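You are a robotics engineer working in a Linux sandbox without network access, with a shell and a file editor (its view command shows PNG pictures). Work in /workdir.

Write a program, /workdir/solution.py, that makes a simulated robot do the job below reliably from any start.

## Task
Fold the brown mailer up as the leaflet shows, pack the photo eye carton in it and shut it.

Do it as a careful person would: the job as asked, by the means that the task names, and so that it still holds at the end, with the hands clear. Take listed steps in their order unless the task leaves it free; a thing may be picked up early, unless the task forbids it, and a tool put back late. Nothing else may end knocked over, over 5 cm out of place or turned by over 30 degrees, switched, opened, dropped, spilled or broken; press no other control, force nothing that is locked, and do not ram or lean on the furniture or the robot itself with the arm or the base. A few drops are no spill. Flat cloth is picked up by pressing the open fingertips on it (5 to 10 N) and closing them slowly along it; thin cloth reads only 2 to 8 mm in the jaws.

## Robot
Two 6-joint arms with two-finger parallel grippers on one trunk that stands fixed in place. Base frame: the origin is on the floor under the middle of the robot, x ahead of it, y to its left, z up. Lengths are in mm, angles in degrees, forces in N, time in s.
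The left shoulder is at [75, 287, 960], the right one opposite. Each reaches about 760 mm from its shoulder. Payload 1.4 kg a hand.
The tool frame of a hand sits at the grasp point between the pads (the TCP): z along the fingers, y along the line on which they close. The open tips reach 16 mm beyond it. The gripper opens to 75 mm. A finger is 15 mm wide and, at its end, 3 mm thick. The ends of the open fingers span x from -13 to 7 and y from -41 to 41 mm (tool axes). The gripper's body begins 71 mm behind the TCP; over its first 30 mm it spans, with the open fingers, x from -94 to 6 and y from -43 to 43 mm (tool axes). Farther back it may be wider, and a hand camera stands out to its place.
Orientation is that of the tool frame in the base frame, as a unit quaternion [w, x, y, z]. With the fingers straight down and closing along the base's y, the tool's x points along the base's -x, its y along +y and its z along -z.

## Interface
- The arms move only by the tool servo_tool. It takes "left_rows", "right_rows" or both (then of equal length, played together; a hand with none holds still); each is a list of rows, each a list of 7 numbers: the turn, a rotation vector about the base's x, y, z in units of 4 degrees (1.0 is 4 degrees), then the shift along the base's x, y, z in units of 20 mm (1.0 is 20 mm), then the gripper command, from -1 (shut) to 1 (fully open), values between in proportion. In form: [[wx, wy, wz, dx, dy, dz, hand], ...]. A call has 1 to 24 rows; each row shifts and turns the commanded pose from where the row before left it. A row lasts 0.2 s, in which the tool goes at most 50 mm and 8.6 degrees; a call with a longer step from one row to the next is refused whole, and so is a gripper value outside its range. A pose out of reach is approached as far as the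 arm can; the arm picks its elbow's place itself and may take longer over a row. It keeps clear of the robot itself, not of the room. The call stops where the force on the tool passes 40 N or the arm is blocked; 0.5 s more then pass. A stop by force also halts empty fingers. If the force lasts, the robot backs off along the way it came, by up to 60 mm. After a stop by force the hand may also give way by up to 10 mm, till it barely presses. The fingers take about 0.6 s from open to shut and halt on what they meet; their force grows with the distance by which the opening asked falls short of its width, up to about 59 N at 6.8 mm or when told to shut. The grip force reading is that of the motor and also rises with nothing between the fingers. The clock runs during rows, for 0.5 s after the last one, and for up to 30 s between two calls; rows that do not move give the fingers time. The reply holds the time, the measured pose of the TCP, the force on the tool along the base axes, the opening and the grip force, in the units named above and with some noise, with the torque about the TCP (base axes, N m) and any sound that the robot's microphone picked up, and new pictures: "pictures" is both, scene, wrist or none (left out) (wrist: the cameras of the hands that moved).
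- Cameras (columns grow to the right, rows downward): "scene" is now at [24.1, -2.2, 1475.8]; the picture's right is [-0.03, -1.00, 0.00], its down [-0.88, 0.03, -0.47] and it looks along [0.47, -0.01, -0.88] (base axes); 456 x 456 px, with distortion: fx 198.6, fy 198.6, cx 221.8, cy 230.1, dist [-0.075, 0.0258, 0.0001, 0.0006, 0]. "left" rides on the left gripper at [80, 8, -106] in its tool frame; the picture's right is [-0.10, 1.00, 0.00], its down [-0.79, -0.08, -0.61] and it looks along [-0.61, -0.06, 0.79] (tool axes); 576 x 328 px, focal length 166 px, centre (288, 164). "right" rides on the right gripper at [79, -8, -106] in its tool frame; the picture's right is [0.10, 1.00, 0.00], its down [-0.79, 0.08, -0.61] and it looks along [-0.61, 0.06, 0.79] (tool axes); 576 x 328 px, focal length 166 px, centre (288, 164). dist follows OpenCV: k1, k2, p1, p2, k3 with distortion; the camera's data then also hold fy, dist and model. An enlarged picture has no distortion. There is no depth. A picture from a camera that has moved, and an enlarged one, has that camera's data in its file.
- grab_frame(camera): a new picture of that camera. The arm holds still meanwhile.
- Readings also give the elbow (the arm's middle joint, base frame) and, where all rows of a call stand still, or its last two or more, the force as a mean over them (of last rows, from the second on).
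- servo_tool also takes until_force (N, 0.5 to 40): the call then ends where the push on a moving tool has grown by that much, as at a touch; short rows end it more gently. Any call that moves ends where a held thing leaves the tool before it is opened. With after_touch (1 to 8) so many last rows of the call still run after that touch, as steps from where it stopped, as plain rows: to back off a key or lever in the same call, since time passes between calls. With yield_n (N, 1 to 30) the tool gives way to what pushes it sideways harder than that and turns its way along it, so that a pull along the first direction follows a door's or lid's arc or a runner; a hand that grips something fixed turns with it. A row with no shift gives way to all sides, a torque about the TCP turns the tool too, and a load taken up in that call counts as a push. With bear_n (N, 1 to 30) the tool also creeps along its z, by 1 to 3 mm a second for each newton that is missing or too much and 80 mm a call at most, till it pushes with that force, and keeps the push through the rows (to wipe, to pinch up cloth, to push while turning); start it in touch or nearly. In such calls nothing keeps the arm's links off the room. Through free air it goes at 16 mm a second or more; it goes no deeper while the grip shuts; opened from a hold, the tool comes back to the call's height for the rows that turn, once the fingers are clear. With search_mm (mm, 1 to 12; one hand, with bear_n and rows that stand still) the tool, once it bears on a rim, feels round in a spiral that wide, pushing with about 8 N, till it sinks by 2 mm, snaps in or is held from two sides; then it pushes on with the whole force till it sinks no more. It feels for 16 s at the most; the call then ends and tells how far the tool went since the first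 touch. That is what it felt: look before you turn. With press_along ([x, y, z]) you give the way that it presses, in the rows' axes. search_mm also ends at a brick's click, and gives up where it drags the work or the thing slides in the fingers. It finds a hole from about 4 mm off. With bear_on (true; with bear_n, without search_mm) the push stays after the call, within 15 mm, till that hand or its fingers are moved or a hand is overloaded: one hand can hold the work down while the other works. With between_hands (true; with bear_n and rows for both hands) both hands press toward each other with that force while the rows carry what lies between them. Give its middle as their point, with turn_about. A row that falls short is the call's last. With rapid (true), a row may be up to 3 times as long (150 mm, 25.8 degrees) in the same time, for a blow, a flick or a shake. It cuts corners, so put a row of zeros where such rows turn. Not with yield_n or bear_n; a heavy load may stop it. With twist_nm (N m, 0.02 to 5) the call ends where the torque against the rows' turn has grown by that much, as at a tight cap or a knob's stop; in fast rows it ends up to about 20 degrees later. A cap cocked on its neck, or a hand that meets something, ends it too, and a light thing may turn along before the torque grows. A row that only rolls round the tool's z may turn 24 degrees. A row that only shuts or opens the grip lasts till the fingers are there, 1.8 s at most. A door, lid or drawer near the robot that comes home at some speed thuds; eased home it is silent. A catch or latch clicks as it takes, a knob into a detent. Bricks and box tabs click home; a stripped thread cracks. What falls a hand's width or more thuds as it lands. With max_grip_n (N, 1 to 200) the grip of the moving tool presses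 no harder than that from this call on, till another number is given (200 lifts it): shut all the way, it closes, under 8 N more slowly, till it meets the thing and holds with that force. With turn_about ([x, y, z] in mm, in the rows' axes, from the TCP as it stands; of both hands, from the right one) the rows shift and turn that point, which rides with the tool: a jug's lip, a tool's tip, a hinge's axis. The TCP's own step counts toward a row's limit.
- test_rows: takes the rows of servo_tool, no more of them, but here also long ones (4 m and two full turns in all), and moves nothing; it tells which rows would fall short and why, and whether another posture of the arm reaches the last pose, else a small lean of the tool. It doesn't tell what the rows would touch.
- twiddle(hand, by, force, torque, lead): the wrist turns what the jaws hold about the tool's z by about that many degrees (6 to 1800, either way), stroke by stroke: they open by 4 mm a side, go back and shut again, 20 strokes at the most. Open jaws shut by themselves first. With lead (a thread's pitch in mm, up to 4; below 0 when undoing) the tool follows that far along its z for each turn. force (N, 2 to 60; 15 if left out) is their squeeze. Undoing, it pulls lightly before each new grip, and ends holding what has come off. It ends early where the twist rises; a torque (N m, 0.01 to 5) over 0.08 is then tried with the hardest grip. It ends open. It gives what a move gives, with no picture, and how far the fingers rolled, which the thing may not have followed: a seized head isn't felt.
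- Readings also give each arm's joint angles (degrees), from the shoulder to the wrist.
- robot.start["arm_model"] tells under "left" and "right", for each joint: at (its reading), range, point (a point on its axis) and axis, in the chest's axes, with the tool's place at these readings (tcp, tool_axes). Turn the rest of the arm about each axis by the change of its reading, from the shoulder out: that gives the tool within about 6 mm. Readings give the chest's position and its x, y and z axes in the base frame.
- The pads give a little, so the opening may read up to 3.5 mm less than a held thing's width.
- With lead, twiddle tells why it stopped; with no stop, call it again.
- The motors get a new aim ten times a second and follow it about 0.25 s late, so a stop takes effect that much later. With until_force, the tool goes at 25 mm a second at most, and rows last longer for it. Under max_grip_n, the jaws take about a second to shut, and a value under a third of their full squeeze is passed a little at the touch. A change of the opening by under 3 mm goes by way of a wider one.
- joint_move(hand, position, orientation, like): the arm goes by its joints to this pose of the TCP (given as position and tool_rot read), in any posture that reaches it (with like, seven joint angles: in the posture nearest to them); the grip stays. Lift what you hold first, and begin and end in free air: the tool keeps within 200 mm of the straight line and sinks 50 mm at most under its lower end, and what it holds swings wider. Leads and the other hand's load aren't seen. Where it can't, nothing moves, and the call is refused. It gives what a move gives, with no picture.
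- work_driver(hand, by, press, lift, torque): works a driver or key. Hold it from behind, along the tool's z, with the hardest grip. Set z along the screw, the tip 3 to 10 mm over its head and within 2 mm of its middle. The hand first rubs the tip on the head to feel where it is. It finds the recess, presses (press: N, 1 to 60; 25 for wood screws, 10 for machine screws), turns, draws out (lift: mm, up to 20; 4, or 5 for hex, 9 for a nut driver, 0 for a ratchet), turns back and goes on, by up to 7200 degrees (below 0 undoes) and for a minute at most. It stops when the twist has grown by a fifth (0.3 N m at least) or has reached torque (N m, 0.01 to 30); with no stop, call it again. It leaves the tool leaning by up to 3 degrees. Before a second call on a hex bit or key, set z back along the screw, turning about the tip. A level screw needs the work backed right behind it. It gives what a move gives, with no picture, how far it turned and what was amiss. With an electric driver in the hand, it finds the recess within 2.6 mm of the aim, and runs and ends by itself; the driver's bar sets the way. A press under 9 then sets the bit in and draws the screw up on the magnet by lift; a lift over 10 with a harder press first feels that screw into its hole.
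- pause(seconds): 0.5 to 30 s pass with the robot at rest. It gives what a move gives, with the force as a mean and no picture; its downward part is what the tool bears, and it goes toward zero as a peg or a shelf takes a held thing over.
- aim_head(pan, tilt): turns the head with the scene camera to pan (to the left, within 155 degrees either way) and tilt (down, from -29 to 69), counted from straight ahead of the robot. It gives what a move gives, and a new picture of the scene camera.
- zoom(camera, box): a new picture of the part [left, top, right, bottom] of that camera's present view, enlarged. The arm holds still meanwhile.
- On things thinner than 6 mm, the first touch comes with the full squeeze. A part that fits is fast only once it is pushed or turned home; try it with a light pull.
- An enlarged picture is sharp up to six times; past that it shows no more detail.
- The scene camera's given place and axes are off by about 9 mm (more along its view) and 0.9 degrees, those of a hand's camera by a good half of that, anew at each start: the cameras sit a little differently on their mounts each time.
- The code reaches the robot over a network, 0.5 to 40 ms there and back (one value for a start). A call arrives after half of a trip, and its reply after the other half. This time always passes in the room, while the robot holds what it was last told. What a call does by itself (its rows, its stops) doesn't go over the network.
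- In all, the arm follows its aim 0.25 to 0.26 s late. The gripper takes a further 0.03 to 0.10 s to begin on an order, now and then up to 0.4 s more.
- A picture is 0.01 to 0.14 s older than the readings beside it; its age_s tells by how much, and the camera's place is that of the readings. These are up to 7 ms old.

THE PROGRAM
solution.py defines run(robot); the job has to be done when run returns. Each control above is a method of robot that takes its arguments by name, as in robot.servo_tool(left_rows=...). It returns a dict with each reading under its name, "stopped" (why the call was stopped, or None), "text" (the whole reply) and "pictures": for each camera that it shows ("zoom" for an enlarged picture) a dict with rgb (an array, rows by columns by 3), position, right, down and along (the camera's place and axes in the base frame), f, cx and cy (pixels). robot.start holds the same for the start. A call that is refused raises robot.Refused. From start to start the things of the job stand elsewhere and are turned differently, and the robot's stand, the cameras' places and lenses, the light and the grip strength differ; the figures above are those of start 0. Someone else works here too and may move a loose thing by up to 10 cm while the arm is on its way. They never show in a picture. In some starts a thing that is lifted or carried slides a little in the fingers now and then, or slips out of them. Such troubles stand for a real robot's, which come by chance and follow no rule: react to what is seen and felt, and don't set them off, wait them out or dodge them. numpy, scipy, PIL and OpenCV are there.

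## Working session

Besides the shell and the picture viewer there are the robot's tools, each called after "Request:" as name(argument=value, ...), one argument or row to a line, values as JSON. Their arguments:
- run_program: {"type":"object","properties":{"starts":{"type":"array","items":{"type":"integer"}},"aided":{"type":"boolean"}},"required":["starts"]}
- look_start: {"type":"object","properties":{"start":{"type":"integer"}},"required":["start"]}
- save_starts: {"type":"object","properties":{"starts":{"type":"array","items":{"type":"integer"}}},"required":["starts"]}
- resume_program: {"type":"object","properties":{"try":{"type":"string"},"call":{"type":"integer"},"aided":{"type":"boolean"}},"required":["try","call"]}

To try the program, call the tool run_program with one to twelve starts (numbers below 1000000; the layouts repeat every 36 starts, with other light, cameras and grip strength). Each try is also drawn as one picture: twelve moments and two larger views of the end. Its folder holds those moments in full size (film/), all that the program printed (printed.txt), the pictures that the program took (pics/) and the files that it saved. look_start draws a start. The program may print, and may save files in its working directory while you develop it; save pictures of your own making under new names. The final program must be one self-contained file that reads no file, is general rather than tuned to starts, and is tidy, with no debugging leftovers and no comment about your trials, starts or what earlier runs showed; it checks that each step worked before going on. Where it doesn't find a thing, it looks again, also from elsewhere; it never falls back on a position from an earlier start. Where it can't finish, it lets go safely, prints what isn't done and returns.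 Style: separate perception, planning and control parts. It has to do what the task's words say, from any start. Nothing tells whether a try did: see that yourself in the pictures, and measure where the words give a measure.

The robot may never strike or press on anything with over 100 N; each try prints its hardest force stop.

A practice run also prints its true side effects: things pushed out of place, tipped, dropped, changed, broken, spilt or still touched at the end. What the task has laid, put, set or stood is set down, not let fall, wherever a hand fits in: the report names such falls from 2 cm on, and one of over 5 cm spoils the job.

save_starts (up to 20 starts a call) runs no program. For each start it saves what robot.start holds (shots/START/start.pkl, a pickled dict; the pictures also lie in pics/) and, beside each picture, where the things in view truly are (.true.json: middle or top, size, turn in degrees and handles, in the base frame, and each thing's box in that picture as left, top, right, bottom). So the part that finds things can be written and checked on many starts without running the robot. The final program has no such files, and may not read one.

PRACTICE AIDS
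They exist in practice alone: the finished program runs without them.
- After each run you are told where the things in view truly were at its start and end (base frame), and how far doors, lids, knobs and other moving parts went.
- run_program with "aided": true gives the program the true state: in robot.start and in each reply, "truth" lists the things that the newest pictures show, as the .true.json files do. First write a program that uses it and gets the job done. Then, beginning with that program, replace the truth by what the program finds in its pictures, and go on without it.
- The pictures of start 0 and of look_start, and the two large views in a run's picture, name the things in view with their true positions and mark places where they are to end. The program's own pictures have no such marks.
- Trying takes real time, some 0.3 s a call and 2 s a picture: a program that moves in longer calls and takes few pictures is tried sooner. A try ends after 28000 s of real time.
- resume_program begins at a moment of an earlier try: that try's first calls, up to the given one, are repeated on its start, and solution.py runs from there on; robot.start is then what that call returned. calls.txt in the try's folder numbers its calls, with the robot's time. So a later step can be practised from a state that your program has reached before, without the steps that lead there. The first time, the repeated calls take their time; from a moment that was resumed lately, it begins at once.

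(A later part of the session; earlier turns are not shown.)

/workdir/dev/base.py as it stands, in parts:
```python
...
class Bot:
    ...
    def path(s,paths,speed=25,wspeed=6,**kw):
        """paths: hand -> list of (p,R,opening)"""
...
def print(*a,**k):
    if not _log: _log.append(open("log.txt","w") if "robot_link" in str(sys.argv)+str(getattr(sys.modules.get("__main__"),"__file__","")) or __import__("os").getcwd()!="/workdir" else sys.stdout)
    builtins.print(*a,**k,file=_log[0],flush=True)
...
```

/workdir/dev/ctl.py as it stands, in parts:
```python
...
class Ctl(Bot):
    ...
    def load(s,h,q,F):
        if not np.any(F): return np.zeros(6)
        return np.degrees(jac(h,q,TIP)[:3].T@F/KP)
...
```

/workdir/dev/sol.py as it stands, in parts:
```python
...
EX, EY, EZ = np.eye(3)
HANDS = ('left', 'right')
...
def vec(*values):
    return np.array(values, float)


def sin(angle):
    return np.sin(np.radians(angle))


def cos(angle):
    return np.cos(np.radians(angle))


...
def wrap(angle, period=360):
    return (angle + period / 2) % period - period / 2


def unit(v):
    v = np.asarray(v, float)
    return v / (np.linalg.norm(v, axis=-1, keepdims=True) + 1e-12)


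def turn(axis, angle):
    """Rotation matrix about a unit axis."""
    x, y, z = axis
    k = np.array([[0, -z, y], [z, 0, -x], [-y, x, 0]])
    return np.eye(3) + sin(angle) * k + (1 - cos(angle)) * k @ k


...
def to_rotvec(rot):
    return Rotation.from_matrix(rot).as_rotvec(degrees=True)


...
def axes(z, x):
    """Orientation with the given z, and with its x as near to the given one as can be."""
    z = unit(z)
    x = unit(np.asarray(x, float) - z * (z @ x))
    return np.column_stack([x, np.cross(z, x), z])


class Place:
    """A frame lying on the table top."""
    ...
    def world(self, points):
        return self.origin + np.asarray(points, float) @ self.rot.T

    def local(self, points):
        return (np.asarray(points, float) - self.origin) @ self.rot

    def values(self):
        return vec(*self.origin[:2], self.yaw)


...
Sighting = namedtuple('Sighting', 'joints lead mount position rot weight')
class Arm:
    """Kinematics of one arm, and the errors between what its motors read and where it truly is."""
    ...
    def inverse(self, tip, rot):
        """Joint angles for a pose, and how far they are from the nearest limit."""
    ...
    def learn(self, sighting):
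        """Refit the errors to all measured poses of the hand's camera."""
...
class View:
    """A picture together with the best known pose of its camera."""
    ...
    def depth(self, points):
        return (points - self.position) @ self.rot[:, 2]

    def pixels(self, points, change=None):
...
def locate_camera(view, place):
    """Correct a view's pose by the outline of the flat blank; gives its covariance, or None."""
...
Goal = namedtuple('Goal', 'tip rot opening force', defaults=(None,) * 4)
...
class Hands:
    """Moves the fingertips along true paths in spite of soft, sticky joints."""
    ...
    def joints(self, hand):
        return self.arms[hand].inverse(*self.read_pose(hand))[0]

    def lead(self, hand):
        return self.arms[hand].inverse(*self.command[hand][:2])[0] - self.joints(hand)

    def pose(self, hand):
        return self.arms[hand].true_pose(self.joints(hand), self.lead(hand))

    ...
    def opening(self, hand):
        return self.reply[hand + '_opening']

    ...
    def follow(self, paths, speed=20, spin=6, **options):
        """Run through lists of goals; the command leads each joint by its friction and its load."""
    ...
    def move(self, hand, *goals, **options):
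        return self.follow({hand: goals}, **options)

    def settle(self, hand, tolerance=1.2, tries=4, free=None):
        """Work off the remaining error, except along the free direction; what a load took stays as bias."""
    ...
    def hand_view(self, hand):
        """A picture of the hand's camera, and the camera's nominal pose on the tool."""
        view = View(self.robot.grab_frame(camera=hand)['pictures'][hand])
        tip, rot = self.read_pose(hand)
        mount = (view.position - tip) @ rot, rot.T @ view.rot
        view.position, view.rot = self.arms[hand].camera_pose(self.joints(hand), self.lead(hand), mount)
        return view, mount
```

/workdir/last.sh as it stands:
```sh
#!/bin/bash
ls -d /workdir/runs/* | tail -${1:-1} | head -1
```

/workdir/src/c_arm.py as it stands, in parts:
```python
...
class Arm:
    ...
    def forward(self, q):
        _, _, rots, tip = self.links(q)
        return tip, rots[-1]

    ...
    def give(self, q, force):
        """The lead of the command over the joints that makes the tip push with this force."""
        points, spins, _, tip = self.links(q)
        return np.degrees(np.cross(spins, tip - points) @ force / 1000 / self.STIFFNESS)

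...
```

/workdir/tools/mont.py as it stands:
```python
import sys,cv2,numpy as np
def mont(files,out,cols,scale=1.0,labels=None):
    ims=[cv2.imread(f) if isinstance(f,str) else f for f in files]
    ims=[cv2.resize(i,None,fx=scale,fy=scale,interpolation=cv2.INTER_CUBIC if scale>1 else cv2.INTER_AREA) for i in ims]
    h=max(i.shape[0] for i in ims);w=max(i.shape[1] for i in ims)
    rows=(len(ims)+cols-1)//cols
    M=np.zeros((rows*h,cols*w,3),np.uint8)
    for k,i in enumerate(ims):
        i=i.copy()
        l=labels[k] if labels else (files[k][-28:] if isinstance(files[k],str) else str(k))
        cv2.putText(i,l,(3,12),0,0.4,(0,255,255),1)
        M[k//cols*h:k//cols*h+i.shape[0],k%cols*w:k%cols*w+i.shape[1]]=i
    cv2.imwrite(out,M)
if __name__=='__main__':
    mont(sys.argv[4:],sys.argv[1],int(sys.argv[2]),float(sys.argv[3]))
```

```bash
cd /workdir && cat > /tmp/t7.py <<'E'
import sys; sys.path.insert(0,'/workdir/dev')
from sol import *
A=Arm('right',(60,-300,960))
print('max tilt from vertical; cols: a=180,150,120 each for j=-90/0/90 ; z=735 then 800')
for r in (250,300,350,400,450,500,550,600,650):
    row=[]
    for z in (735,800):
      for a in (180,150,120):
        best=[]
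        for j in(-80,0,80):
            m=-99
            for t in range(0,91,2):
                ax=np.array([cos(a)*sin(t),sin(a)*sin(t),cos(t)]); R=axes(-ax,vec(-1,0,0)*cos(t)+vec(0,0,-1)*sin(t))@turn(EZ,j)
                q,mm=A.inverse(np.array([60+r,-300,z]),R)
                if mm>2: m=t
            best.append(m)
        row.append('/'.join(f'{x:3d}' for x in best))
    print(r,' | '.join(row))
E
python3 /tmp/t7.py
```

```text
max tilt from vertical; cols: a=180,150,120 each for j=-90/0/90 ; z=735 then 800
250  34/ 40/ 34 |  72/ 62/ 36 |  88/ 76/ 90 |  38/ 44/ 38 |  76/ 58/ 42 |  88/ 76/ 90
300  48/ 54/ 48 |  70/ 66/ 54 |  88/ 80/ 90 |  50/ 56/ 50 |  74/ 72/ 54 |  88/ 80/ 90
350  54/ 58/ 54 |  70/ 68/ 60 |  86/ 86/ 48 |  62/ 66/ 62 |  76/ 74/ 66 |  86/ 86/ 48
400  60/ 64/ 60 |  74/ 72/ 64 |  86/ 86/ 52 |  66/ 70/ 66 |  78/ 78/ 70 |  86/ 86/ 52
450  66/ 70/ 66 |  78/ 76/ 70 |  90/ 88/ 86 |  70/ 74/ 70 |  82/ 80/ 74 |  90/ 88/ 88
500  72/ 74/ 72 |  82/ 80/ 76 |  90/ 90/ 88 |  76/ 80/ 76 |  86/ 84/ 78 |  90/ 90/ 88
550  78/ 80/ 78 |  88/ 86/ 80 |  90/ 90/ 90 |  82/ 84/ 82 |  90/ 88/ 84 |  90/ 90/ 90
600  86/ 88/ 86 |  90/ 90/ 88 | -99/ 90/ 90 |  90/ 90/ 90 |  90/ 90/ 90 |  90/ 90/ 90
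650  90/ 90/ 90 |  90/ 90/ 90 | -99/-99/ 90 |  90/ 90/ 90 |  90/ 90/ 90 | -99/ 90/ 90
```

```bash
cd /workdir
cat > dev/lab.py <<'E'
import sys,pickle,glob,os,time,builtins
import sol
from sol import *
np.set_printoptions(precision=1,suppress=True,linewidth=200)
_f=[]
def print(*a,**k):
    if not _f: _f.append(open('log.txt','w') if os.getcwd()!='/workdir' else sys.stdout)
    builtins.print(*a,**k,file=_f[0],flush=True)
sol.print=print
TN={'left outer wall':'left outer','left wall top':'left top','left inner wall':'left inner','right outer wall':'right outer','right wall top':'right top','right inner wall':'right inner','front wall':'front','back wall':'back','lid':'lid','tuck flap':'flap','left lid wing':'left wing','right lid wing':'right wing','left front ear':'left front ear','right front ear':'right front ear','left back ear':'left back ear','right back ear':'right back ear'}
AB=dict(zip(TN.values(),'Lo Lt Li Ro Rt Ri F B lid flap Lw Rw LF RF LB RB'.split()))
def truth(r): return {t['name']:t for t in r.get('truth',[])}
def tangles(r):
    T=truth(r); return {a:T['brown mailer '+k]['now'] for k,a in TN.items() if 'brown mailer '+k in T}
def tplace(r):
    T=truth(r); m=T.get('brown mailer')
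    if m is None: return None
    A=[(0,0)];B=[m['centre'][:2]]
    for k,v in(('left outer wall',(-93,0)),('right outer wall',(93,0)),('front wall',(0,-56.5)),('back wall',(0,56.5))):
        t=T.get('brown mailer '+k)
        if t: A.append(v);B.append(t['pivot'][:2])
    A=np.array(A,float);B=np.array(B,float); a=A-A.mean(0);b=B-B.mean(0)
    y=np.radians(m['yaw']); s=(a[:,0]*b[:,1]-a[:,1]*b[:,0]).sum()+4000*np.sin(y); c=(a*b).sum()+4000*np.cos(y)
    yaw=np.degrees(np.arctan2(s,c)); return Place(*(B.mean(0)-turn(EZ,yaw)[:2,:2]@A.mean(0)),yaw)
def extra(r): return [l for l in r['text'].split('\n') if not l.startswith(('left_','right_','chest','head','time','left joints','right joints'))]
def fa(a): return ' '.join(f'{AB[k]}={v:.0f}' for k,v in a.items() if abs(v)>1.5)
class Rob:
    """counts calls"""
    def __init__(s,robot,n=0): s._r=robot; s.n=n; s.start=robot.start; s.Refused=robot.Refused; s.last=robot.start
    def __getattr__(s,k):
        f=getattr(s._r,k)
        def g(**a):
            r=f(**a); s.n+=1; s.last=r
            if k=='servo_tool':
                e=extra(r)
                if r['stopped'] or e: print(f'   #{s.n} !',r['stopped'],*[x[:150] for x in e])
            return r
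        return g
class Lab:
    def __init__(s,robot,run=None,n=0):
        s.rob=Rob(robot,n); s.angles={}; s.data={}
        if run is None:
            s.H=Hands(s.rob); s.M=tplace(robot.start); s.scene=View(robot.start['pictures']['scene'])
        else:
            d,s.M,s.scene,s.angles,s.data=pickle.load(open(glob.glob(f'/workdir/runs/{run}*/state{n}.pkl')[0],'rb'))
            s.H=Hands.__new__(Hands); s.H.__dict__.update(d); s.H.robot=s.rob
        old=Arm.readings
        def readings(a,tip,rot):
            q,m=old(a,tip,rot)
            if m<0 and s.rob.n!=s.warned: s.warned=s.rob.n; print('   IK!',a.sign,s.M.local(tip),q,f'{m:.1f}')
            return q,m
        s.warned=-1; Arm.readings=readings
    def save(s):
        d=dict(s.H.__dict__); d.pop('robot'); pickle.dump((d,s.M,s.scene,s.angles,s.data),open(f'state{s.rob.n}.pkl','wb')); print('== saved',s.rob.n)
    def take(s,r,move):
        s.angles.update(tangles(r)); P=tplace(r)
        if P is not None:
            s.P=P; s.tilt=truth(r)['brown mailer'].get('tilt')
            if move: s.M=P
        return P
    def zoom(s,p=(0,0,40),size=330,move=False):
        P=s.M.world(p); u,v=s.scene.pixels(P); h=size/2*s.scene.focal[0]/s.scene.depth(P)
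        r=s.rob.zoom(camera='scene',box=[int(u-h),int(v-h),int(u+h),int(v+h)]); s.take(r,move); return r
    def st(s,h,tag='',cam=None,finger=0,move=False):
        H=s.H; t=''
        if cam:
            r=s.zoom(move=move) if cam=='z' else s.rob.grab_frame(camera=h if cam=='w' else cam); P=s.take(r,move)
            t=fa(s.angles)+(f' | dM {s.M.local(P.origin)[:2]} {wrap(P.yaw-s.M.yaw):.1f} t{s.tilt}' if P else '')
        p,R=H.pose(h); g=H.goal[h]
        print(f'#{s.rob.n}',tag,h[0],s.M.local(p+finger*R[:,1]*H.opening(h)/2),'e',(p-g.tip)@s.M.rot,f'{np.linalg.norm(to_rotvec(R@g.rot.T)):.0f}d o{H.opening(h):.0f} F',(np.array(H.reply[h+'_ft_force'])@s.M.rot).round(),t)
    def G(s,p=None,back=None,x=None,o=None,F=None,finger=0):
        R=None if back is None else s.M.rot@axes(-vec(*back),vec(*x))
        tip=None if p is None else s.M.world(p)
        if finger: tip=tip-finger*R[:,1]*o/2
        return Goal(tip,R,o,None if F is None else s.M.rot@vec(*F))
    def calibrate(s):
        H=s.H; R0=axes(-EZ,-EX); park={'left':vec(230,480,930),'right':vec(250,-450,930)}
        H.follow({h:[Goal(park[h],R0,0)] for h in HANDS},speed=35)
        for h in HANDS:
            a=H.arms[h]; c=s.M.world((0,20,0)); rad=unit((c-a.shoulder)*[1,1,0]); tan=np.cross(EZ,rad); r0=(c-a.shoulder)@rad
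            for out,side,roll,dr,dt,z in((30,0,0,0,0,120),(12,25,70,-40,-50,70),(45,0,85,30,60,70),(12,-25,-70,-40,50,70),(45,0,-85,30,-60,70),(10,0,0,-30,0,50)):
                R=axes(-EZ+rad*np.tan(np.radians(out))+tan*np.tan(np.radians(side)),-rad)@turn(EZ,roll)
                p=c+rad*(np.clip(r0+dr,330,460 if out<20 else 560)-r0)+tan*dt+EZ*z
                H.move(h,Goal(p,R),speed=35,spin=7); H.move(h,Goal())
                v,mount=H.hand_view(h); C=locate_camera(v,s.M)
                if C is None: print('cal fail'); continue
                W=np.linalg.inv(np.linalg.cholesky(C+np.diag(vec(.5,.5,.4,.09,.09,.08)**2)))
                chi=a.learn(Sighting(H.joints(h),H.lead(h),mount,v.position,v.rot,W))
            print(h,a.errors,f'{chi:.1f}')
            H.move(h,Goal(p+EZ*100),Goal(park[h],R0),speed=35)
E
cat > solution.py <<'E'
import sys; sys.path.insert(0,'/workdir/dev')
from lab import *
def run(robot):
    L=Lab(robot); H=L.H; G=L.G
    L.calibrate(); L.save()
    # touch test
    for h,p in(('left',(-60,0)),('right',(40,-30))):
        b=(-.3,0,1) if h=='left' else (0,-.4,1); x=(0,-1,0)
        H.move(h,G((*p,40),b,x),speed=35); H.settle(h); L.st(h,'above')
        for z in (12,8,6,4,2,0,-4):
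            H.move(h,G((*p,z)),speed=4); H.move(h,Goal()); L.st(h,f'z{z}')
        H.move(h,G((p[0]*2.5,p[1]*2,120)))
E
cat > show.sh <<'E'
#!/bin/bash
cd /workdir; D=$(./last.sh); tail -${1:-60} $D/log.txt | cut -c1-${W:-200}; tail -5 $D/printed.txt | cut -c1-200
F=$(ls $D/pics/*zoom.png 2>/dev/null | tail -${4:-12}); [ -n "$F" ] && python3 tools/mont.py v/a.png ${2:-4} ${3:-0.75} $F; true
E
```

```text
(no output)
```

Request:
run_program(
  starts=[16],
  aided=true,
)

```text
start 16: the program ran to its end; ended at 99 s after 81 calls; force stops 0; side effects: none; picture: runs/018_start16/film.png
truly, at the start (base frame, mm): brown mailer middle [370.0, 98.0, 731.0], turned -34.0 degrees; photo eye carton middle [521.0, -144.0, 743.0], turned 138.0 degrees; brown mailer inside top [372.0, 101.0, 733.0], turned -34.0 degrees; brown mailer back wall middle [416.0, 167.0, 731.0], turned to -0.0 degrees (shut 90.0, open 0.0); brown mailer left back ear middle [320.0, 230.0, 731.0], turned to 0.0 degrees (shut 90.0, open 0.0); brown mailer left outer wall middle [270.0, 165.0, 731.0], turned to -0.0 degrees (shut 90.0, open 0.0); brown mailer left wall top middle [245.0, 181.0, 731.0], turned to 0.0 degrees (shut 90.0, open 0.0); brown mailer lid middle [461.0, 235.0, 731.0], turned to -0.0 degrees (shut 90.0, open 0.0); brown mailer left lid wing middle [377.0, 292.0, 731.0], turned to 0.0 degrees (shut 90.0, open 0.0); brown mailer front wall middle [324.0, 29.0, 731.0], turned to 0.0 degrees (shut 90.0, open 0.0); brown mailer left inner wall middle [221.0, 197.0, 731.0], turned to 0.0 degrees (shut 90.0, open 0.0); brown mailer left front ear middle [229.0, 94.0, 731.0], turned to -0.0 degrees (shut 90.0, open 0.0); brown mailer right back ear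 middle [510.0, 102.0, 731.0], turned to 0.0 degrees (shut 90.0, open 0.0); brown mailer right outer wall middle [469.0, 31.0, 731.0], turned to -0.0 degrees (shut 90.0, open 0.0); brown mailer right lid wing middle [546.0, 180.0, 731.0], turned to 0.0 degrees (shut 90.0, open 0.0); brown mailer tuck flap middle [504.0, 299.0, 731.0], turned to -0.0 degrees (shut 90.0, open 0.0)
truly, at the end (base frame, mm): brown mailer middle [371.0, 96.0, 731.0], turned -34.0 degrees; photo eye carton middle [521.0, -144.0, 743.0], turned 138.0 degrees; brown mailer inside top [374.0, 100.0, 733.0], turned -34.0 degrees; brown mailer right front ear middle [421.0, -35.0, 732.0], turned to -0.0 degrees (shut 90.0, open 0.0); brown mailer left wall top middle [247.0, 180.0, 732.0], turned to -0.0 degrees (shut 90.0, open 0.0); brown mailer left inner wall middle [222.0, 196.0, 732.0], turned to -0.0 degrees (shut 90.0, open 0.0); brown mailer left outer wall middle [272.0, 163.0, 732.0], turned to 0.0 degrees (shut 90.0, open 0.0); brown mailer right outer wall middle [471.0, 30.0, 732.0], turned to 0.1 degrees (shut 90.0, open 0.0); brown mailer right wall top middle [496.0, 13.0, 732.0], turned to -0.0 degrees (shut 90.0, open 0.0); brown mailer front wall middle [325.0, 27.0, 732.0], turned to 0.1 degrees (shut 90.0, open 0.0); brown mailer left back ear middle [321.0, 228.0, 732.0], turned to 0.0 degrees (shut 90.0, open 0.0); brown mailer right inner wall middle [520.0, -3.0, 732.0], turned to -0.0 degrees (shut 90.0, open 0.0); brown mailer left front ear middle [231.0, 92.0, 732.0], turned to 0.0 degrees (shut 90.0, open 0.0); brown mailer right back ear middle [512.0, 101.0, 732.0], turned to 0.0 degrees (shut 90.0, open 0.0); brown mailer back wall middle [418.0, 165.0, 731.0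], turned to 0.0 degrees (shut 90.0, open 0.0); brown mailer left lid wing middle [379.0, 290.0, 732.0], turned to 0.0 degrees (shut 90.0, open 0.0)
truly, parts that move: brown mailer back wall turns from 90 (shut) to 0 (open) degrees: -0 at the start, -0 to -0 on the way, 0 at the end; brown mailer left back ear turns from 90 (shut) to 0 (open) degrees: 0 at the start, 0 to 0 on the way, 0 at the end; brown mailer left outer wall turns from 90 (shut) to 0 (open) degrees: -0 at the start, -0 to -0 on the way, 0 at the end; brown mailer left wall top turns from 90 (shut) to 0 (open) degrees: 0 at the start, 0 to 0 on the way, -0 at the end; brown mailer lid turns from 90 (shut) to 0 (open) degrees: -0 at the start, -0 to -0 on the way, 0 at the end; brown mailer left lid wing turns from 90 (shut) to 0 (open) degrees: 0 at the start, 0 to 0 on the way, 0 at the end; brown mailer front wall turns from 90 (shut) to 0 (open) degrees: 0 at the start, 0 to 0.1 on the way, 0.1 at the end; brown mailer left inner wall turns from 90 (shut) to 0 (open) degrees: 0 at the start, 0 to 0 on the way, -0 at the end
```

```bash
cd /workdir && ./show.sh
```

```text
left [ 0.2 -0.1  0.3  3.4  2.2 -0.4 -7.4  4.  -1.3  0.7  0.4 -0.1 16.2 -2.1 -5.4 -0.1 -0.9 -0.8] 0.8
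right [-0.1 -0.  -0.1  2.5 -1.5 -2.  -1.7  2.5  3.8 -0.3  0.1 -0.3  9.4  0.1 -2.3 -0.  -0.9 -0.3] 0.5
== saved 41
#46 above l [-61.9   0.5  39.1] e [-1.9  0.5 -0.9] 1d o0 F [ 1. -0.  1.] 
#48 z12 l [-56.4   1.5  13.6] e [3.6 1.5 1.6] 1d o0 F [ 2.  1. -3.] 
#50 z8 l [-57.9   0.9   7.9] e [ 2.1  0.9 -0.1] 0d o0 F [ 2. -1. -2.] 
#52 z6 l [-58.2  -0.1   6.1] e [ 1.8 -0.1  0.1] 0d o0 F [ 2.  1. -3.] 
#54 z4 l [-58.7  -0.2   4.5] e [ 1.3 -0.2  0.5] 0d o0 F [ 4.  1. -3.] 
#56 z2 l [-59.3  -0.3   2.5] e [ 0.7 -0.3  0.5] 0d o0 F [0. 1. 2.] 
#58 z0 l [-59.1   0.1   2. ] e [0.9 0.1 2. ] 0d o0 F [-1. -1.  6.] 
#60 z-4 l [-57.9   0.2   1.1] e [2.1 0.2 5.1] 1d o0 F [-9. -1. 14.] 
#66 above r [ 39.6 -27.7  42. ] e [-0.4  2.3  2. ] 1d o0 F [ 0. -6. -0.] 
#68 z12 r [ 39.1 -29.6  13.6] e [-0.9  0.4  1.6] 0d o0 F [0. 1. 2.] 
#70 z8 r [ 39.5 -29.7  10.5] e [-0.5  0.3  2.5] 0d o0 F [-1. -5. -0.] 
#72 z6 r [ 39.2 -29.6   8.7] e [-0.8  0.4  2.7] 0d o0 F [-2. -5.  1.] 
#74 z4 r [ 39.7 -28.    8.5] e [-0.3  2.   4.5] 1d o0 F [0. 0. 2.] 
#76 z2 r [ 39.4 -27.1   6.3] e [-0.6  2.9  4.3] 1d o0 F [-0. -4.  2.] 
#78 z0 r [ 40.3 -27.1   6.1] e [0.3 2.9 6.1] 1d o0 F [-1. -6.  3.] 
#80 z-4 r [ 40.5 -27.2   5.5] e [0.5 2.8 9.5] 1d o0 F [-0. -0.  6.] 
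```

```bash
cd /workdir && cat > solution.py <<'E'
import sys; sys.path.insert(0,'/workdir/dev')
from lab import *
def run(robot):
    L=Lab(robot,'018',41); H=L.H; G=L.G
    def sc(x,z,t,F,y=168,o=75): return G((x,y,z),(-sin(t),0,cos(t)),(0,-1,0),o,(F,0,0),finger=fs)
    fs=1 if (axes(-EZ,-EY)[:,1]@-EX)>0 else -1
    hb=(0,-cos(37),sin(37))
    H.follow({'right':[G((20,-42,110),hb,(1,0,0),0),G((20,-42,30))],'left':[sc(-134,110,6,0),sc(-134,25,6,0)]},speed=35)
    H.settle('right',2); H.move('right',G((20,-42,4)),speed=8); H.move('right',G(F=(0,0,-18))); L.st('right','hold','z')
    H.settle('left',2); H.move('left',sc(-134,-1,6,0),speed=6); L.st('left','down',finger=fs)
    H.move('left',sc(-125,-1,6,0),sc(-125,-1,6,7),speed=3); L.st('left','push','w',fs)
    for x,z,t,F in((-125,6,6,7),(-125,12,8,7),(-124,20,20,6),(-121,28,35,5),(-116,33,46,4),(-105,33,48,3),(-90,28,48,2),(-72,22,48,1)):
        H.move('left',sc(x,z,t,F),speed=4,spin=3); L.st('left',str((x,z)),'z' if x in(-124,-116,-90,-72) else 'w',fs)
    L.save()
    for psi in(25,45,65,85):
        r=72; H.move('left',sc(-72,1.5+r*sin(psi),48,0,y=56.5+r*cos(psi)),speed=8); L.st('left',f'psi{psi}','z',fs)
    L.save()
E
```

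```text
(no output)
```

Request:
resume_program(
  try="runs/018_start16",
  call=41,
  aided=true,
)

```text
start 16: the program ran to its end; ended at 92 s after 38 calls; force stops 0; side effects: mailer is still touched; picture: runs/019_start16/film.png
truly, at the start (base frame, mm): brown mailer middle [370.0, 98.0, 731.0], turned -34.0 degrees; photo eye carton middle [521.0, -144.0, 743.0], turned 138.0 degrees; brown mailer inside top [372.0, 101.0, 733.0], turned -34.0 degrees; brown mailer back wall middle [416.0, 167.0, 731.0], turned to -0.0 degrees (shut 90.0, open 0.0); brown mailer left back ear middle [320.0, 230.0, 731.0], turned to 0.0 degrees (shut 90.0, open 0.0); brown mailer left outer wall middle [270.0, 165.0, 731.0], turned to -0.0 degrees (shut 90.0, open 0.0); brown mailer left wall top middle [245.0, 181.0, 731.0], turned to 0.0 degrees (shut 90.0, open 0.0); brown mailer lid middle [461.0, 235.0, 731.0], turned to -0.0 degrees (shut 90.0, open 0.0); brown mailer left lid wing middle [377.0, 292.0, 731.0], turned to 0.0 degrees (shut 90.0, open 0.0); brown mailer front wall middle [324.0, 29.0, 731.0], turned to 0.0 degrees (shut 90.0, open 0.0); brown mailer left inner wall middle [221.0, 197.0, 731.0], turned to 0.0 degrees (shut 90.0, open 0.0); brown mailer left front ear middle [229.0, 94.0, 731.0], turned to -0.0 degrees (shut 90.0, open 0.0); brown mailer right back ear middle [510.0, 102.0, 731.0], turned to 0.0 degrees (shut 90.0, open 0.0); brown mailer right outer wall middle [469.0, 31.0, 731.0], turned to -0.0 degrees (shut 90.0, open 0.0); brown mailer right lid wing middle [546.0, 180.0, 731.0], turned to 0.0 degrees (shut 90.0, open 0.0); brown mailer tuck flap middle [504.0, 299.0, 731.0], turned to -0.0 degrees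 (shut 90.0, open 0.0)
truly, at the end (base frame, mm): brown mailer middle [380.0, 89.0, 732.0], turned -42.0 degrees; photo eye carton middle [521.0, -144.0, 743.0], turned 138.0 degrees; brown mailer inside top [383.0, 92.0, 733.0], turned -42.0 degrees; brown mailer front wall middle [324.0, 28.0, 732.0], turned to 0.0 degrees (shut 90.0, open 0.0); brown mailer right front ear middle [410.0, -48.0, 732.0], turned to 0.0 degrees (shut 90.0, open 0.0); brown mailer right outer wall middle [469.0, 9.0, 732.0], turned to 0.0 degrees (shut 90.0, open 0.0); brown mailer left back ear middle [350.0, 226.0, 732.0], turned to 0.0 degrees (shut 90.0, open 0.0); brown mailer left outer wall middle [291.0, 169.0, 732.0], turned to 0.0 degrees (shut 90.0, open 0.0); brown mailer left front ear middle [240.0, 105.0, 732.0], turned to 0.0 degrees (shut 90.0, open 0.0); brown mailer back wall middle [436.0, 151.0, 732.0], turned to -0.0 degrees (shut 90.0, open 0.0); brown mailer left wall top middle [269.0, 189.0, 732.0], turned to -0.0 degrees (shut 90.0, open 0.0); brown mailer right wall top middle [491.0, -12.0, 732.0], turned to -0.0 degrees (shut 90.0, open 0.0); brown mailer left lid wing middle [416.0, 280.0, 732.0], turned to 0.0 degrees (shut 90.0, open 0.0); brown mailer left inner wall middle [247.0, 209.0, 732.0], turned to -0.0 degrees (shut 90.0, open 0.0); brown mailer right back ear middle [520.0, 73.0, 732.0], turned to 0.0 degrees (shut 90.0, open 0.0); brown mailer right inner wall middle [513.0, -31.0, 732.0], turned to -0.0 degrees (shut 90.0, open 0.0)
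truly, parts that move: brown mailer back wall turns from 90 (shut) to 0 (open) degrees: -0 at the start, -0 to -0 on the way, -0 at the end; brown mailer left back ear turns from 90 (shut) to 0 (open) degrees: 0 at the start, 0 to 0 on the way, 0 at the end; brown mailer left outer wall turns from 90 (shut) to 0 (open) degrees: -0 at the start, -0 to -0 on the way, 0 at the end; brown mailer left wall top turns from 90 (shut) to 0 (open) degrees: 0 at the start, 0 to 0 on the way, -0 at the end; brown mailer lid turns from 90 (shut) to 0 (open) degrees: -0 at the start, -0 to -0 on the way, 0 at the end; brown mailer left lid wing turns from 90 (shut) to 0 (open) degrees: 0 at the start, 0 to 0 on the way, 0 at the end; brown mailer front wall turns from 90 (shut) to 0 (open) degrees: 0 at the start, 0 to 0 on the way, 0 at the end; brown mailer left inner wall turns from 90 (shut) to 0 (open) degrees: 0 at the start, 0 to 0 on the way, -0 at the end
```

```bash
cd /workdir && ./show.sh
```

```text
   #49 ! None right hand out of reach, approached as far as the arm can: row 1 (row 1: the arm would meet the robot's body; short by 19.0 mm and 3.0 degrees)
#50 hold r [ 17.9 -39.2   6.2] e [-2.1  2.8  2.2] 0d o0 F [-1. -1.  2.]  | dM [0. 0.] 0.0 t0
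#53 down l [-137.3  166.    -1.1] e [-3.2 -1.8 -0.3] 1d o75 F [-1.  0.  5.] 
#55 push l [-93.  176.1   0.9] e [31.3  8.   6.2] 7d o75 F [-2. -0. -0.]  | dM [11.5 -1.7] -7.1 t0
#57 (-125, 6) l [-77.7 185.   12.5] e [46.1 16.6 12.5] 10d o75 F [-0.  0. -3.]  | dM [13.7 -1.7] -8.4 t0
#59 (-125, 12) l [-79.1 181.8  19.8] e [44.6 13.3 13.7] 10d o75 F [ 4.  2. -2.]  | dM [13.7 -1.7] -8.4 t0
#61 (-124, 20) l [-91.2 180.   30.4] e [31.1 11.2 14.3] 7d o75 F [ 4.  3. -2.]  | dM [13.7 -1.7] -8.4 t0
#63 (-121, 28) l [-105.3  176.    37.9] e [14.3  7.2 11.7] 4d o75 F [ 2.  3. -2.]  | dM [13.7 -1.7] -8.4 t0
#65 (-116, 33) l [-109.9  167.5   36.1] e [ 5.7 -1.2  3.5] 1d o75 F [ 1. -0.  1.]  | dM [13.7 -1.7] -8.4 t0
#67 (-105, 33) l [-100.2  167.3   35.7] e [ 4.3 -1.1  3.1] 1d o75 F [-2. -0.  2.]  | dM [13.7 -1.7] -8.4 t0
#69 (-90, 28) l [-85.8 169.   30.5] e [3.7 0.7 2.9] 1d o75 F [-3. -2.  2.]  | dM [13.7 -1.7] -8.4 t0
#71 (-72, 22) l [-70.3 167.4  23. ] e [ 1.5 -0.7  1.2] 1d o75 F [-2. -1.  3.]  | dM [13.7 -1.7] -8.4 t0
== saved 71
#73 psi25 l [-73.9 119.5  31.6] e [-1.7 -2.3 -0.4] 0d o75 F [ 2.  3. -3.]  | dM [13.7 -1.7] -8.4 t0
#75 psi45 l [-71.4 109.   54.4] e [0.3 1.4 2.2] 1d o75 F [ 1.  3. -4.]  | dM [13.7 -1.7] -8.4 t0
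#77 psi65 l [-72.   88.   68.8] e [-0.2  0.7  2.3] 1d o75 F [ 2.  3. -2.]  | dM [13.7 -1.7] -8.4 t0
#79 psi85 l [-72.9  63.2  75. ] e [-0.9  0.2  1.8] 0d o75 F [ 2.  3. -1.]  | dM [13.7 -1.7] -8.4 t0
== saved 79
```

View /workdir/v/a.png

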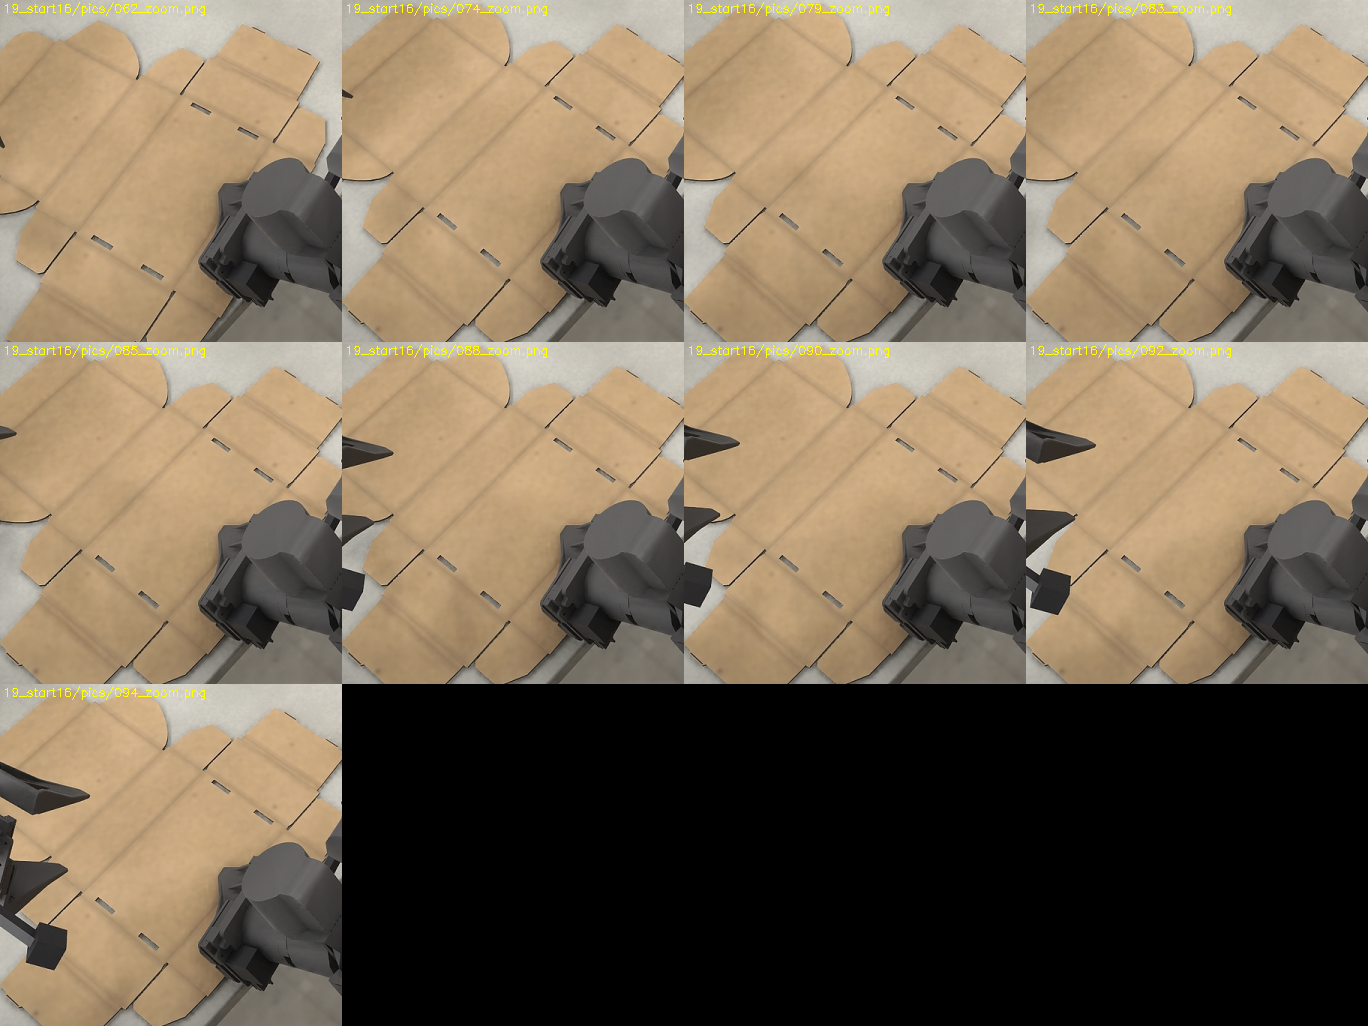

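```bash
cd /workdir && sed -n 44,53p runs/019_start16/calls.txt | cut -c1-600; cat > /tmp/t9.py <<'E'
import sys; sys.path.insert(0,'/workdir/dev')
from lab import *
d,M,sc,an,da=pickle.load(open('runs/019_start16/state71.pkl','rb'))
a=d['arms']['right']; print(d['reply']['right_joint angles'],d['reply']['right_position'],d['reply']['right_elbow'],a.inverse(*d['command']['right'][:2]),d['command']['right'][0],d['bias'])
E
python3 /tmp/t9.py; python3 tools/mont.py v/a.png 2 0.9 runs/019_start16/film/*0[58].png runs/019_start16/film/*11.png; ls runs/019_start16/film
```

```text
44 67.6 s servo_tool
45 68.3 s servo_tool
46 69.0 s servo_tool
47 69.7 s servo_tool
48 71.1 s servo_tool
49 71.8 s servo_tool
50 71.8 s zoom
51 72.5 s servo_tool
52 73.2 s servo_tool
53 74.7 s servo_tool
[56.4, 47.1, 0.0, 137.6, -60.6, 90.8, -87.7] [348.3, 49.8, 755.2] [176.0, -121.4, 1139.7] (array([ 56.3,  52.1, 141.2, -38.8,  88.1, -83.9]), np.float64(33.83886358570649)) [278.6 -40.5 635.3] {'left': array([0., 0., 0., 0., 0., 0.]), 'right': array([ 0.2, -0.8,  0. ,  0.5,  0. ,  0. ])}
00_0s.png
01_6s.png
02_18s.png
03_26s.png
04_34s.png
05_47s.png
06_55s.png
07_65s.png
08_71s.png
09_76s.png
10_88s.png
11_92s.png[ WARN:0@0.008] global loadsave.cpp:275 findDecoder imread_('runs/019_start16/film/*0[58].png'): can't open/read file: check file path/integrity
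[ WARN:0@0.008] global loadsave.cpp:275 findDecoder imread_('runs/019_start16/film/*11.png'): can't open/read file: check file path/integrity
Traceback (most recent call last):
  File "/workdir/tools/mont.py", line 15, in <module>
    mont(sys.argv[4:],sys.argv[1],int(sys.argv[2]),float(sys.argv[3]))
    ~~~~^^^^^^^^^^^^^^^^^^^^^^^^^^^^^^^^^^^^^^^^^^^^^^^^^^^^^^^^^^^^^^
  File "/workdir/tools/mont.py", line 4, in mont
    ims=[cv2.resize(i,None,fx=scale,fy=scale,interpolation=cv2.INTER_CUBIC if scale>1 else cv2.INTER_AREA) for i in ims]
         ~~~~~~~~~~^^^^^^^^^^^^^^^^^^^^^^^^^^^^^^^^^^^^^^^^^^^^^^^^^^^^^^^^^^^^^^^^^^^^^^^^^^^^^^^^^^^^^^^
cv2.error: OpenCV(4.12.0) /io/opencv/modules/imgproc/src/resize.cpp:4208: error: (-215:Assertion failed) !ssize.empty() in function 'resize'
```

View /workdir/runs/019_start16/film.png

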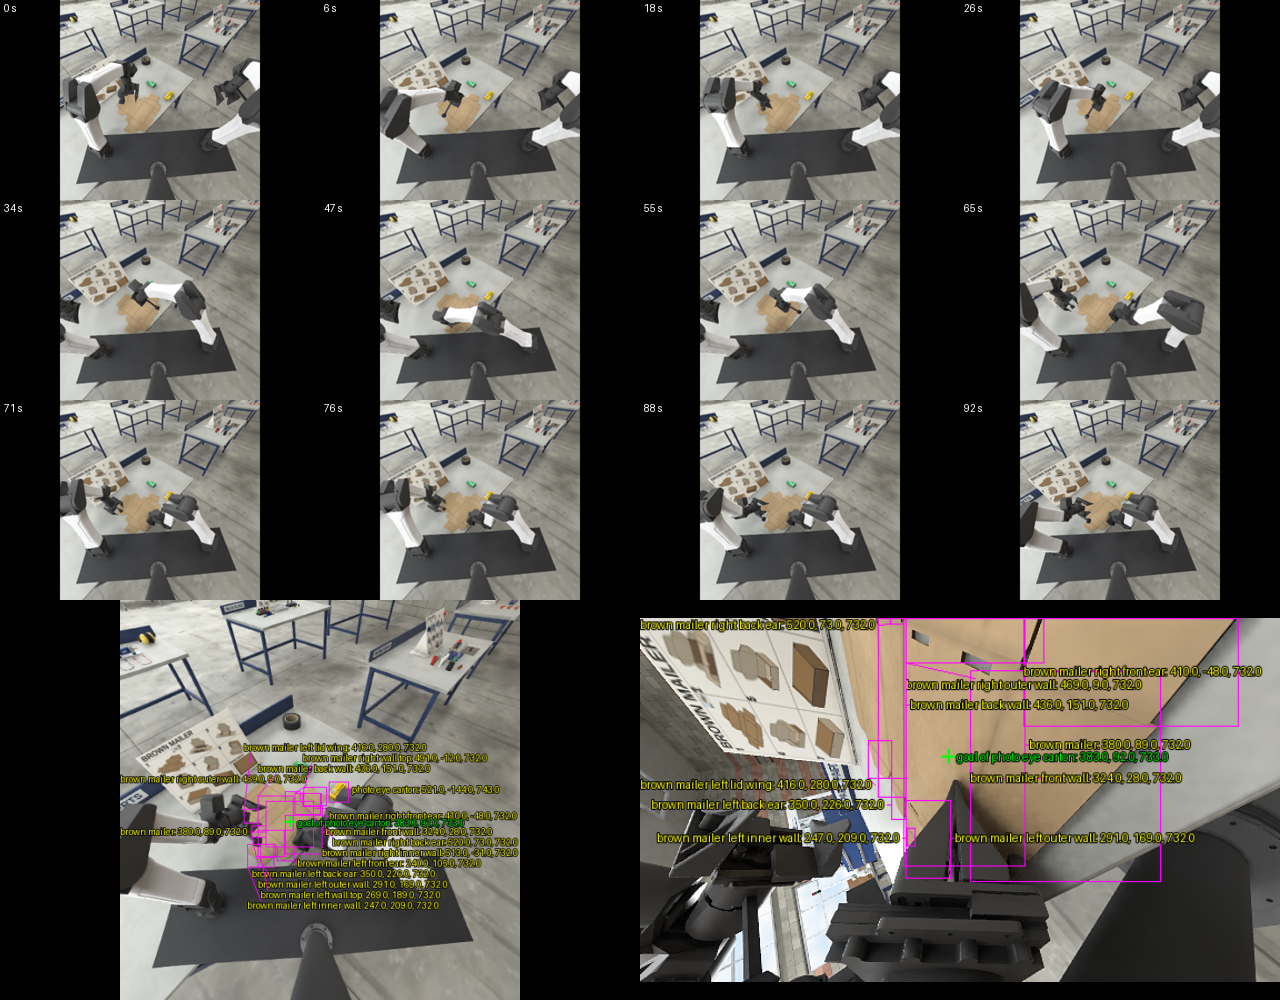

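```bash
cd /workdir && cat > solution.py <<'E'
import sys; sys.path.insert(0,'/workdir/dev')
from lab import *
def run(robot):
    L=Lab(robot,'018',41); H=L.H; G=L.G
    def test(h,poses):
        P=[H.command[h]]+[(np.array(p,float),R,0) for p,R in poses]
        r=robot.test_rows(**{h+'_rows':[H.row(a,b) for a,b in zip(P,P[1:])]})
        return r['text'][:330].replace('\n',' ')
    h='right'
    for y in(0,-100):
      for z in(650,735,820):
        for name,R in(('camback',axes(-EZ,-EX)),('camright',axes(-EZ,-EY))):
            print(y,z,name,test(h,[((380,y,850),R),((380,y,z),R)]+[((x,y,z),R) for x in range(370,160,-10)]))
    M=L.M
    for el in(37,45,55):
      for x in((1,0,0),(-1,0,0),(0,-1,0)):
        g=G((20,-42,4),(0,-cos(el),sin(el)),x); a=H.arms[h]; q=a.readings(g.tip,g.rot)[0]
        print(el,x,q,test(h,[(g.tip+EZ*100,g.rot)]+[a.forward(q+a.give(q,-EZ*f)) for f in range(0,22,2)]))
E
```

```text
(no output)
```

Request:
resume_program(
  try="runs/018_start16",
  call=41,
  aided=true,
)

```text
start 16: the program ran to its end; ended at 60 s after 21 calls; force stops 0; side effects: none; picture: runs/020_start16/film.png
truly, at the start (base frame, mm): brown mailer middle [370.0, 98.0, 731.0], turned -34.0 degrees; photo eye carton middle [521.0, -144.0, 743.0], turned 138.0 degrees; brown mailer inside top [372.0, 101.0, 733.0], turned -34.0 degrees; brown mailer back wall middle [416.0, 167.0, 731.0], turned to -0.0 degrees (shut 90.0, open 0.0); brown mailer left back ear middle [320.0, 230.0, 731.0], turned to 0.0 degrees (shut 90.0, open 0.0); brown mailer left outer wall middle [270.0, 165.0, 731.0], turned to -0.0 degrees (shut 90.0, open 0.0); brown mailer left wall top middle [245.0, 181.0, 731.0], turned to 0.0 degrees (shut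 90.0, open 0.0); brown mailer lid middle [461.0, 235.0, 731.0], turned to -0.0 degrees (shut 90.0, open 0.0); brown mailer left lid wing middle [377.0, 292.0, 731.0], turned to 0.0 degrees (shut 90.0, open 0.0); brown mailer front wall middle [324.0, 29.0, 731.0], turned to 0.0 degrees (shut 90.0, open 0.0); brown mailer left inner wall middle [221.0, 197.0, 731.0], turned to 0.0 degrees (shut 90.0, open 0.0); brown mailer left front ear middle [229.0, 94.0, 731.0], turned to -0.0 degrees (shut 90.0, open 0.0); brown mailer right back ear middle [510.0, 102.0, 731.0], turned to 0.0 degrees (shut 90.0, open 0.0); brown mailer right outer wall middle [469.0, 31.0, 731.0], turned to -0.0 degrees (shut 90.0, open 0.0); brown mailer right lid wing middle [546.0, 180.0, 731.0], turned to 0.0 degrees (shut 90.0, open 0.0); brown mailer tuck flap middle [504.0, 299.0, 731.0], turned to -0.0 degrees (shut 90.0, open 0.0)
truly, at the end (base frame, mm): brown mailer middle [370.0, 98.0, 731.0], turned -34.0 degrees; photo eye carton middle [521.0, -144.0, 743.0], turned 138.0 degrees; brown mailer inside top [372.0, 101.0, 733.0], turned -34.0 degrees; brown mailer left lid wing middle [377.0, 292.0, 731.0], turned to 0.0 degrees (shut 90.0, open 0.0); brown mailer left back ear middle [320.0, 230.0, 731.0], turned to 0.0 degrees (shut 90.0, open 0.0); brown mailer left inner wall middle [221.0, 197.0, 731.0], turned to 0.0 degrees (shut 90.0, open 0.0); brown mailer left wall top middle [245.0, 181.0, 731.0], turned to 0.0 degrees (shut 90.0, open 0.0); brown mailer left outer wall middle [270.0, 165.0, 731.0], turned to -0.0 degrees (shut 90.0, open 0.0); brown mailer tuck flap middle [504.0, 299.0, 731.0], turned to -0.0 degrees (shut 90.0, open 0.0); brown mailer lid middle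 [461.0, 235.0, 731.0], turned to -0.0 degrees (shut 90.0, open 0.0); brown mailer back wall middle [416.0, 167.0, 731.0], turned to -0.0 degrees (shut 90.0, open 0.0); brown mailer left front ear middle [229.0, 94.0, 731.0], turned to -0.0 degrees (shut 90.0, open 0.0)
truly, parts that move: brown mailer back wall turns from 90 (shut) to 0 (open) degrees: -0 at the start, -0 to -0 on the way, -0 at the end; brown mailer left back ear turns from 90 (shut) to 0 (open) degrees: 0 at the start, 0 to 0 on the way, 0 at the end; brown mailer left outer wall turns from 90 (shut) to 0 (open) degrees: -0 at the start, -0 to -0 on the way, -0 at the end; brown mailer left wall top turns from 90 (shut) to 0 (open) degrees: 0 at the start, 0 to 0 on the way, 0 at the end; brown mailer lid turns from 90 (shut) to 0 (open) degrees: -0 at the start, -0 to -0 on the way, -0 at the end; brown mailer left lid wing turns from 90 (shut) to 0 (open) degrees: 0 at the start, 0 to 0 on the way, 0 at the end; brown mailer front wall turns from 90 (shut) to 0 (open) degrees: 0 at the start, 0 to 0 on the way, 0 at the end; brown mailer left inner wall turns from 90 (shut) to 0 (open) degrees: 0 at the start, 0 to 0 on the way, 0 at the end
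```

```bash
cd /workdir && W=330 ./show.sh
```

```text
0 650 camback right hand would fall short: row 15, 16, 17, 18, 19, 20, 21, 22, 23 (row 15: the arm would meet the robot's body; short by 12.0 mm and 0.0 degrees; no clear posture reaches the last pose from here)
0 650 camright right hand would fall short: row 21, 22, 23 (row 21: the arm would meet the robot's body; short by 4.0 mm and 0.0 degrees; no clear posture reaches the last pose from here; it does with the tool turned by [0.0, 15.0, 0.0] degrees about the base axes)
0 735 camback right hand would fall short: row 15, 16, 17, 18, 19, 20, 21, 22, 23 (row 15: the arm would meet the robot's body; short by 4.0 mm and 0.0 degrees; no clear posture reaches the last pose from here; it does with the tool turned by [-11.0, 11.0, 0.0] degrees about the base axes)
0 735 camright right hand would fall short: row 20, 21, 22, 23 (row 20: the arm would meet the robot's body; short by 8.0 mm and 0.0 degrees; no clear posture reaches the last pose from here; it does with the tool turned by [0.0, 30.0, 0.0] degrees about the base axes)
0 820 camback every row is in reach
0 820 camright right hand would fall short: row 23 (row 23: the arm would meet the robot's body; short by 5.0 mm and 0.0 degrees; no clear posture reaches the last pose from here)
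-100 650 camback right hand would fall short: row 15, 16, 17, 18, 19, 20, 21, 22, 23 (row 15: the arm would meet the robot's body; short by 11.0 mm and 0.0 degrees; no clear posture reaches the last pose from here)
-100 650 camright right hand would fall short: row 21, 22, 23 (row 21: the arm would meet the robot's body; short by 4.0 mm and 0.0 degrees; no clear posture reaches the last pose from here; it does with the tool turned by [0.0, 15.0, 0.0] degrees about the base axes)
-100 735 camback right hand would fall short: row 15, 16, 17, 18, 19, 20, 21, 22, 23 (row 15: the arm would meet the robot's body; short by 4.0 mm and 0.0 degrees; no clear posture reaches the last pose from here; it does with the tool turned by [-11.0, 11.0, 0.0] degrees about the base axes)
-100 735 camright right hand would fall short: row 20, 21, 22, 23 (row 20: the arm would meet the robot's body; short by 8.0 mm and 0.0 degrees; no clear posture reaches the last pose from here; it does with the tool turned by [0.0, 30.0, 0.0] degrees about the base axes)
-100 820 camback every row is in reach
-100 820 camright right hand would fall short: row 23 (row 23: the arm would meet the robot's body; short by 5.0 mm and 0.0 degrees; no clear posture reaches the last pose from here)
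37 (1, 0, 0) [ 56.1  47.2 138.  -61.   90.8 -87.6] right hand would fall short: row 3, 4, 5, 6, 7, 8, 9, 10, 11, 12 (row 3: the arm would meet the robot's body; short by 9.0 mm and 2.0 degrees; no clear posture reaches the last pose from here; it does with the tool turned by [-12.0, 9.0, 1.0] degrees about the base axes)
37 (-1, 0, 0) [ 40.2  47.8 134.6 -57.   78.2  82.5] every row is in reach
37 (0, -1, 0) [ 48.6  40.5 132.3 -48.5  84.8  -2.2] every row is in reach
45 (1, 0, 0) [ 56.1  41.9 133.7 -43.4  90.7 -87.8] right hand would fall short: row 11, 12 (row 11: the arm would meet the robot's body; short by 3.0 mm and 1.0 degrees; no clear posture reaches the last pose from here; it does with the tool turned by [-12.0, 9.0, 1.0] degrees about the base axes)
45 (-1, 0, 0) [ 41.   42.9 130.2 -39.9  80.2  81.3] every row is in reach
45 (0, -1, 0) [ 49.   38.4 125.4 -31.5  85.8  -2.8] every row is in reach
55 (1, 0, 0) [ 56.1  38.8 125.5 -22.2  90.7 -87.9] every row is in reach
55 (-1, 0, 0) [ 42.   40.3 122.1 -19.3  82.7  80.4] every row is in reach
55 (0, -1, 0) [ 49.6  39.2 114.6 -11.5  87.   -3.3] every row is in reach
```

```bash
cd /workdir
cat > solution.py <<'E'
import sys; sys.path.insert(0,'/workdir/dev')
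from lab import *
def run(robot):
    L=Lab(robot); H=L.H; G=L.G
    L.calibrate(); L.save()
    fs=1 if (axes(-EZ,-EY)[:,1]@-EX)>0 else -1
    def sc(x,z,t,F,y=77,o=75): return G((x,y,z),(-sin(t),0,cos(t)),(0,-1,0),o,(F,0,0),finger=fs)
    hb=(.3,-.5,.8)
    H.follow({'right':[G((25,10,110),hb,(0,-1,0),0),G((25,10,30))],'left':[sc(-150,110,6,0),sc(-150,25,6,0)]},speed=35)
    H.settle('right',2); H.move('right',G((25,10,6)),speed=8); H.move('right',G(F=(0,0,-16))); L.st('right','hold','z')
    H.settle('left',2); H.move('left',sc(-150,-1,6,0),speed=6); L.st('left','down',finger=fs); L.save()
    H.move('left',sc(-142,-1,6,0),sc(-142,-1,6,5),speed=3); L.st('left','push','w',fs)
    for a,t,F in((6,6,5),(14,8,5),(25,14,4),(40,22,3),(55,25,2),(70,20,1),(85,10,1)):
        x,z=-90-52*cos(a),52*sin(a)-2-max(0,a-40)*.3
        H.move('left',sc(x,z,t,F),speed=4,spin=3); L.st('left',f'{x:.0f} {z:.0f}','z' if a in(25,55,85) else 'w',fs)
    L.save()
E
```

```text
(no output)
```

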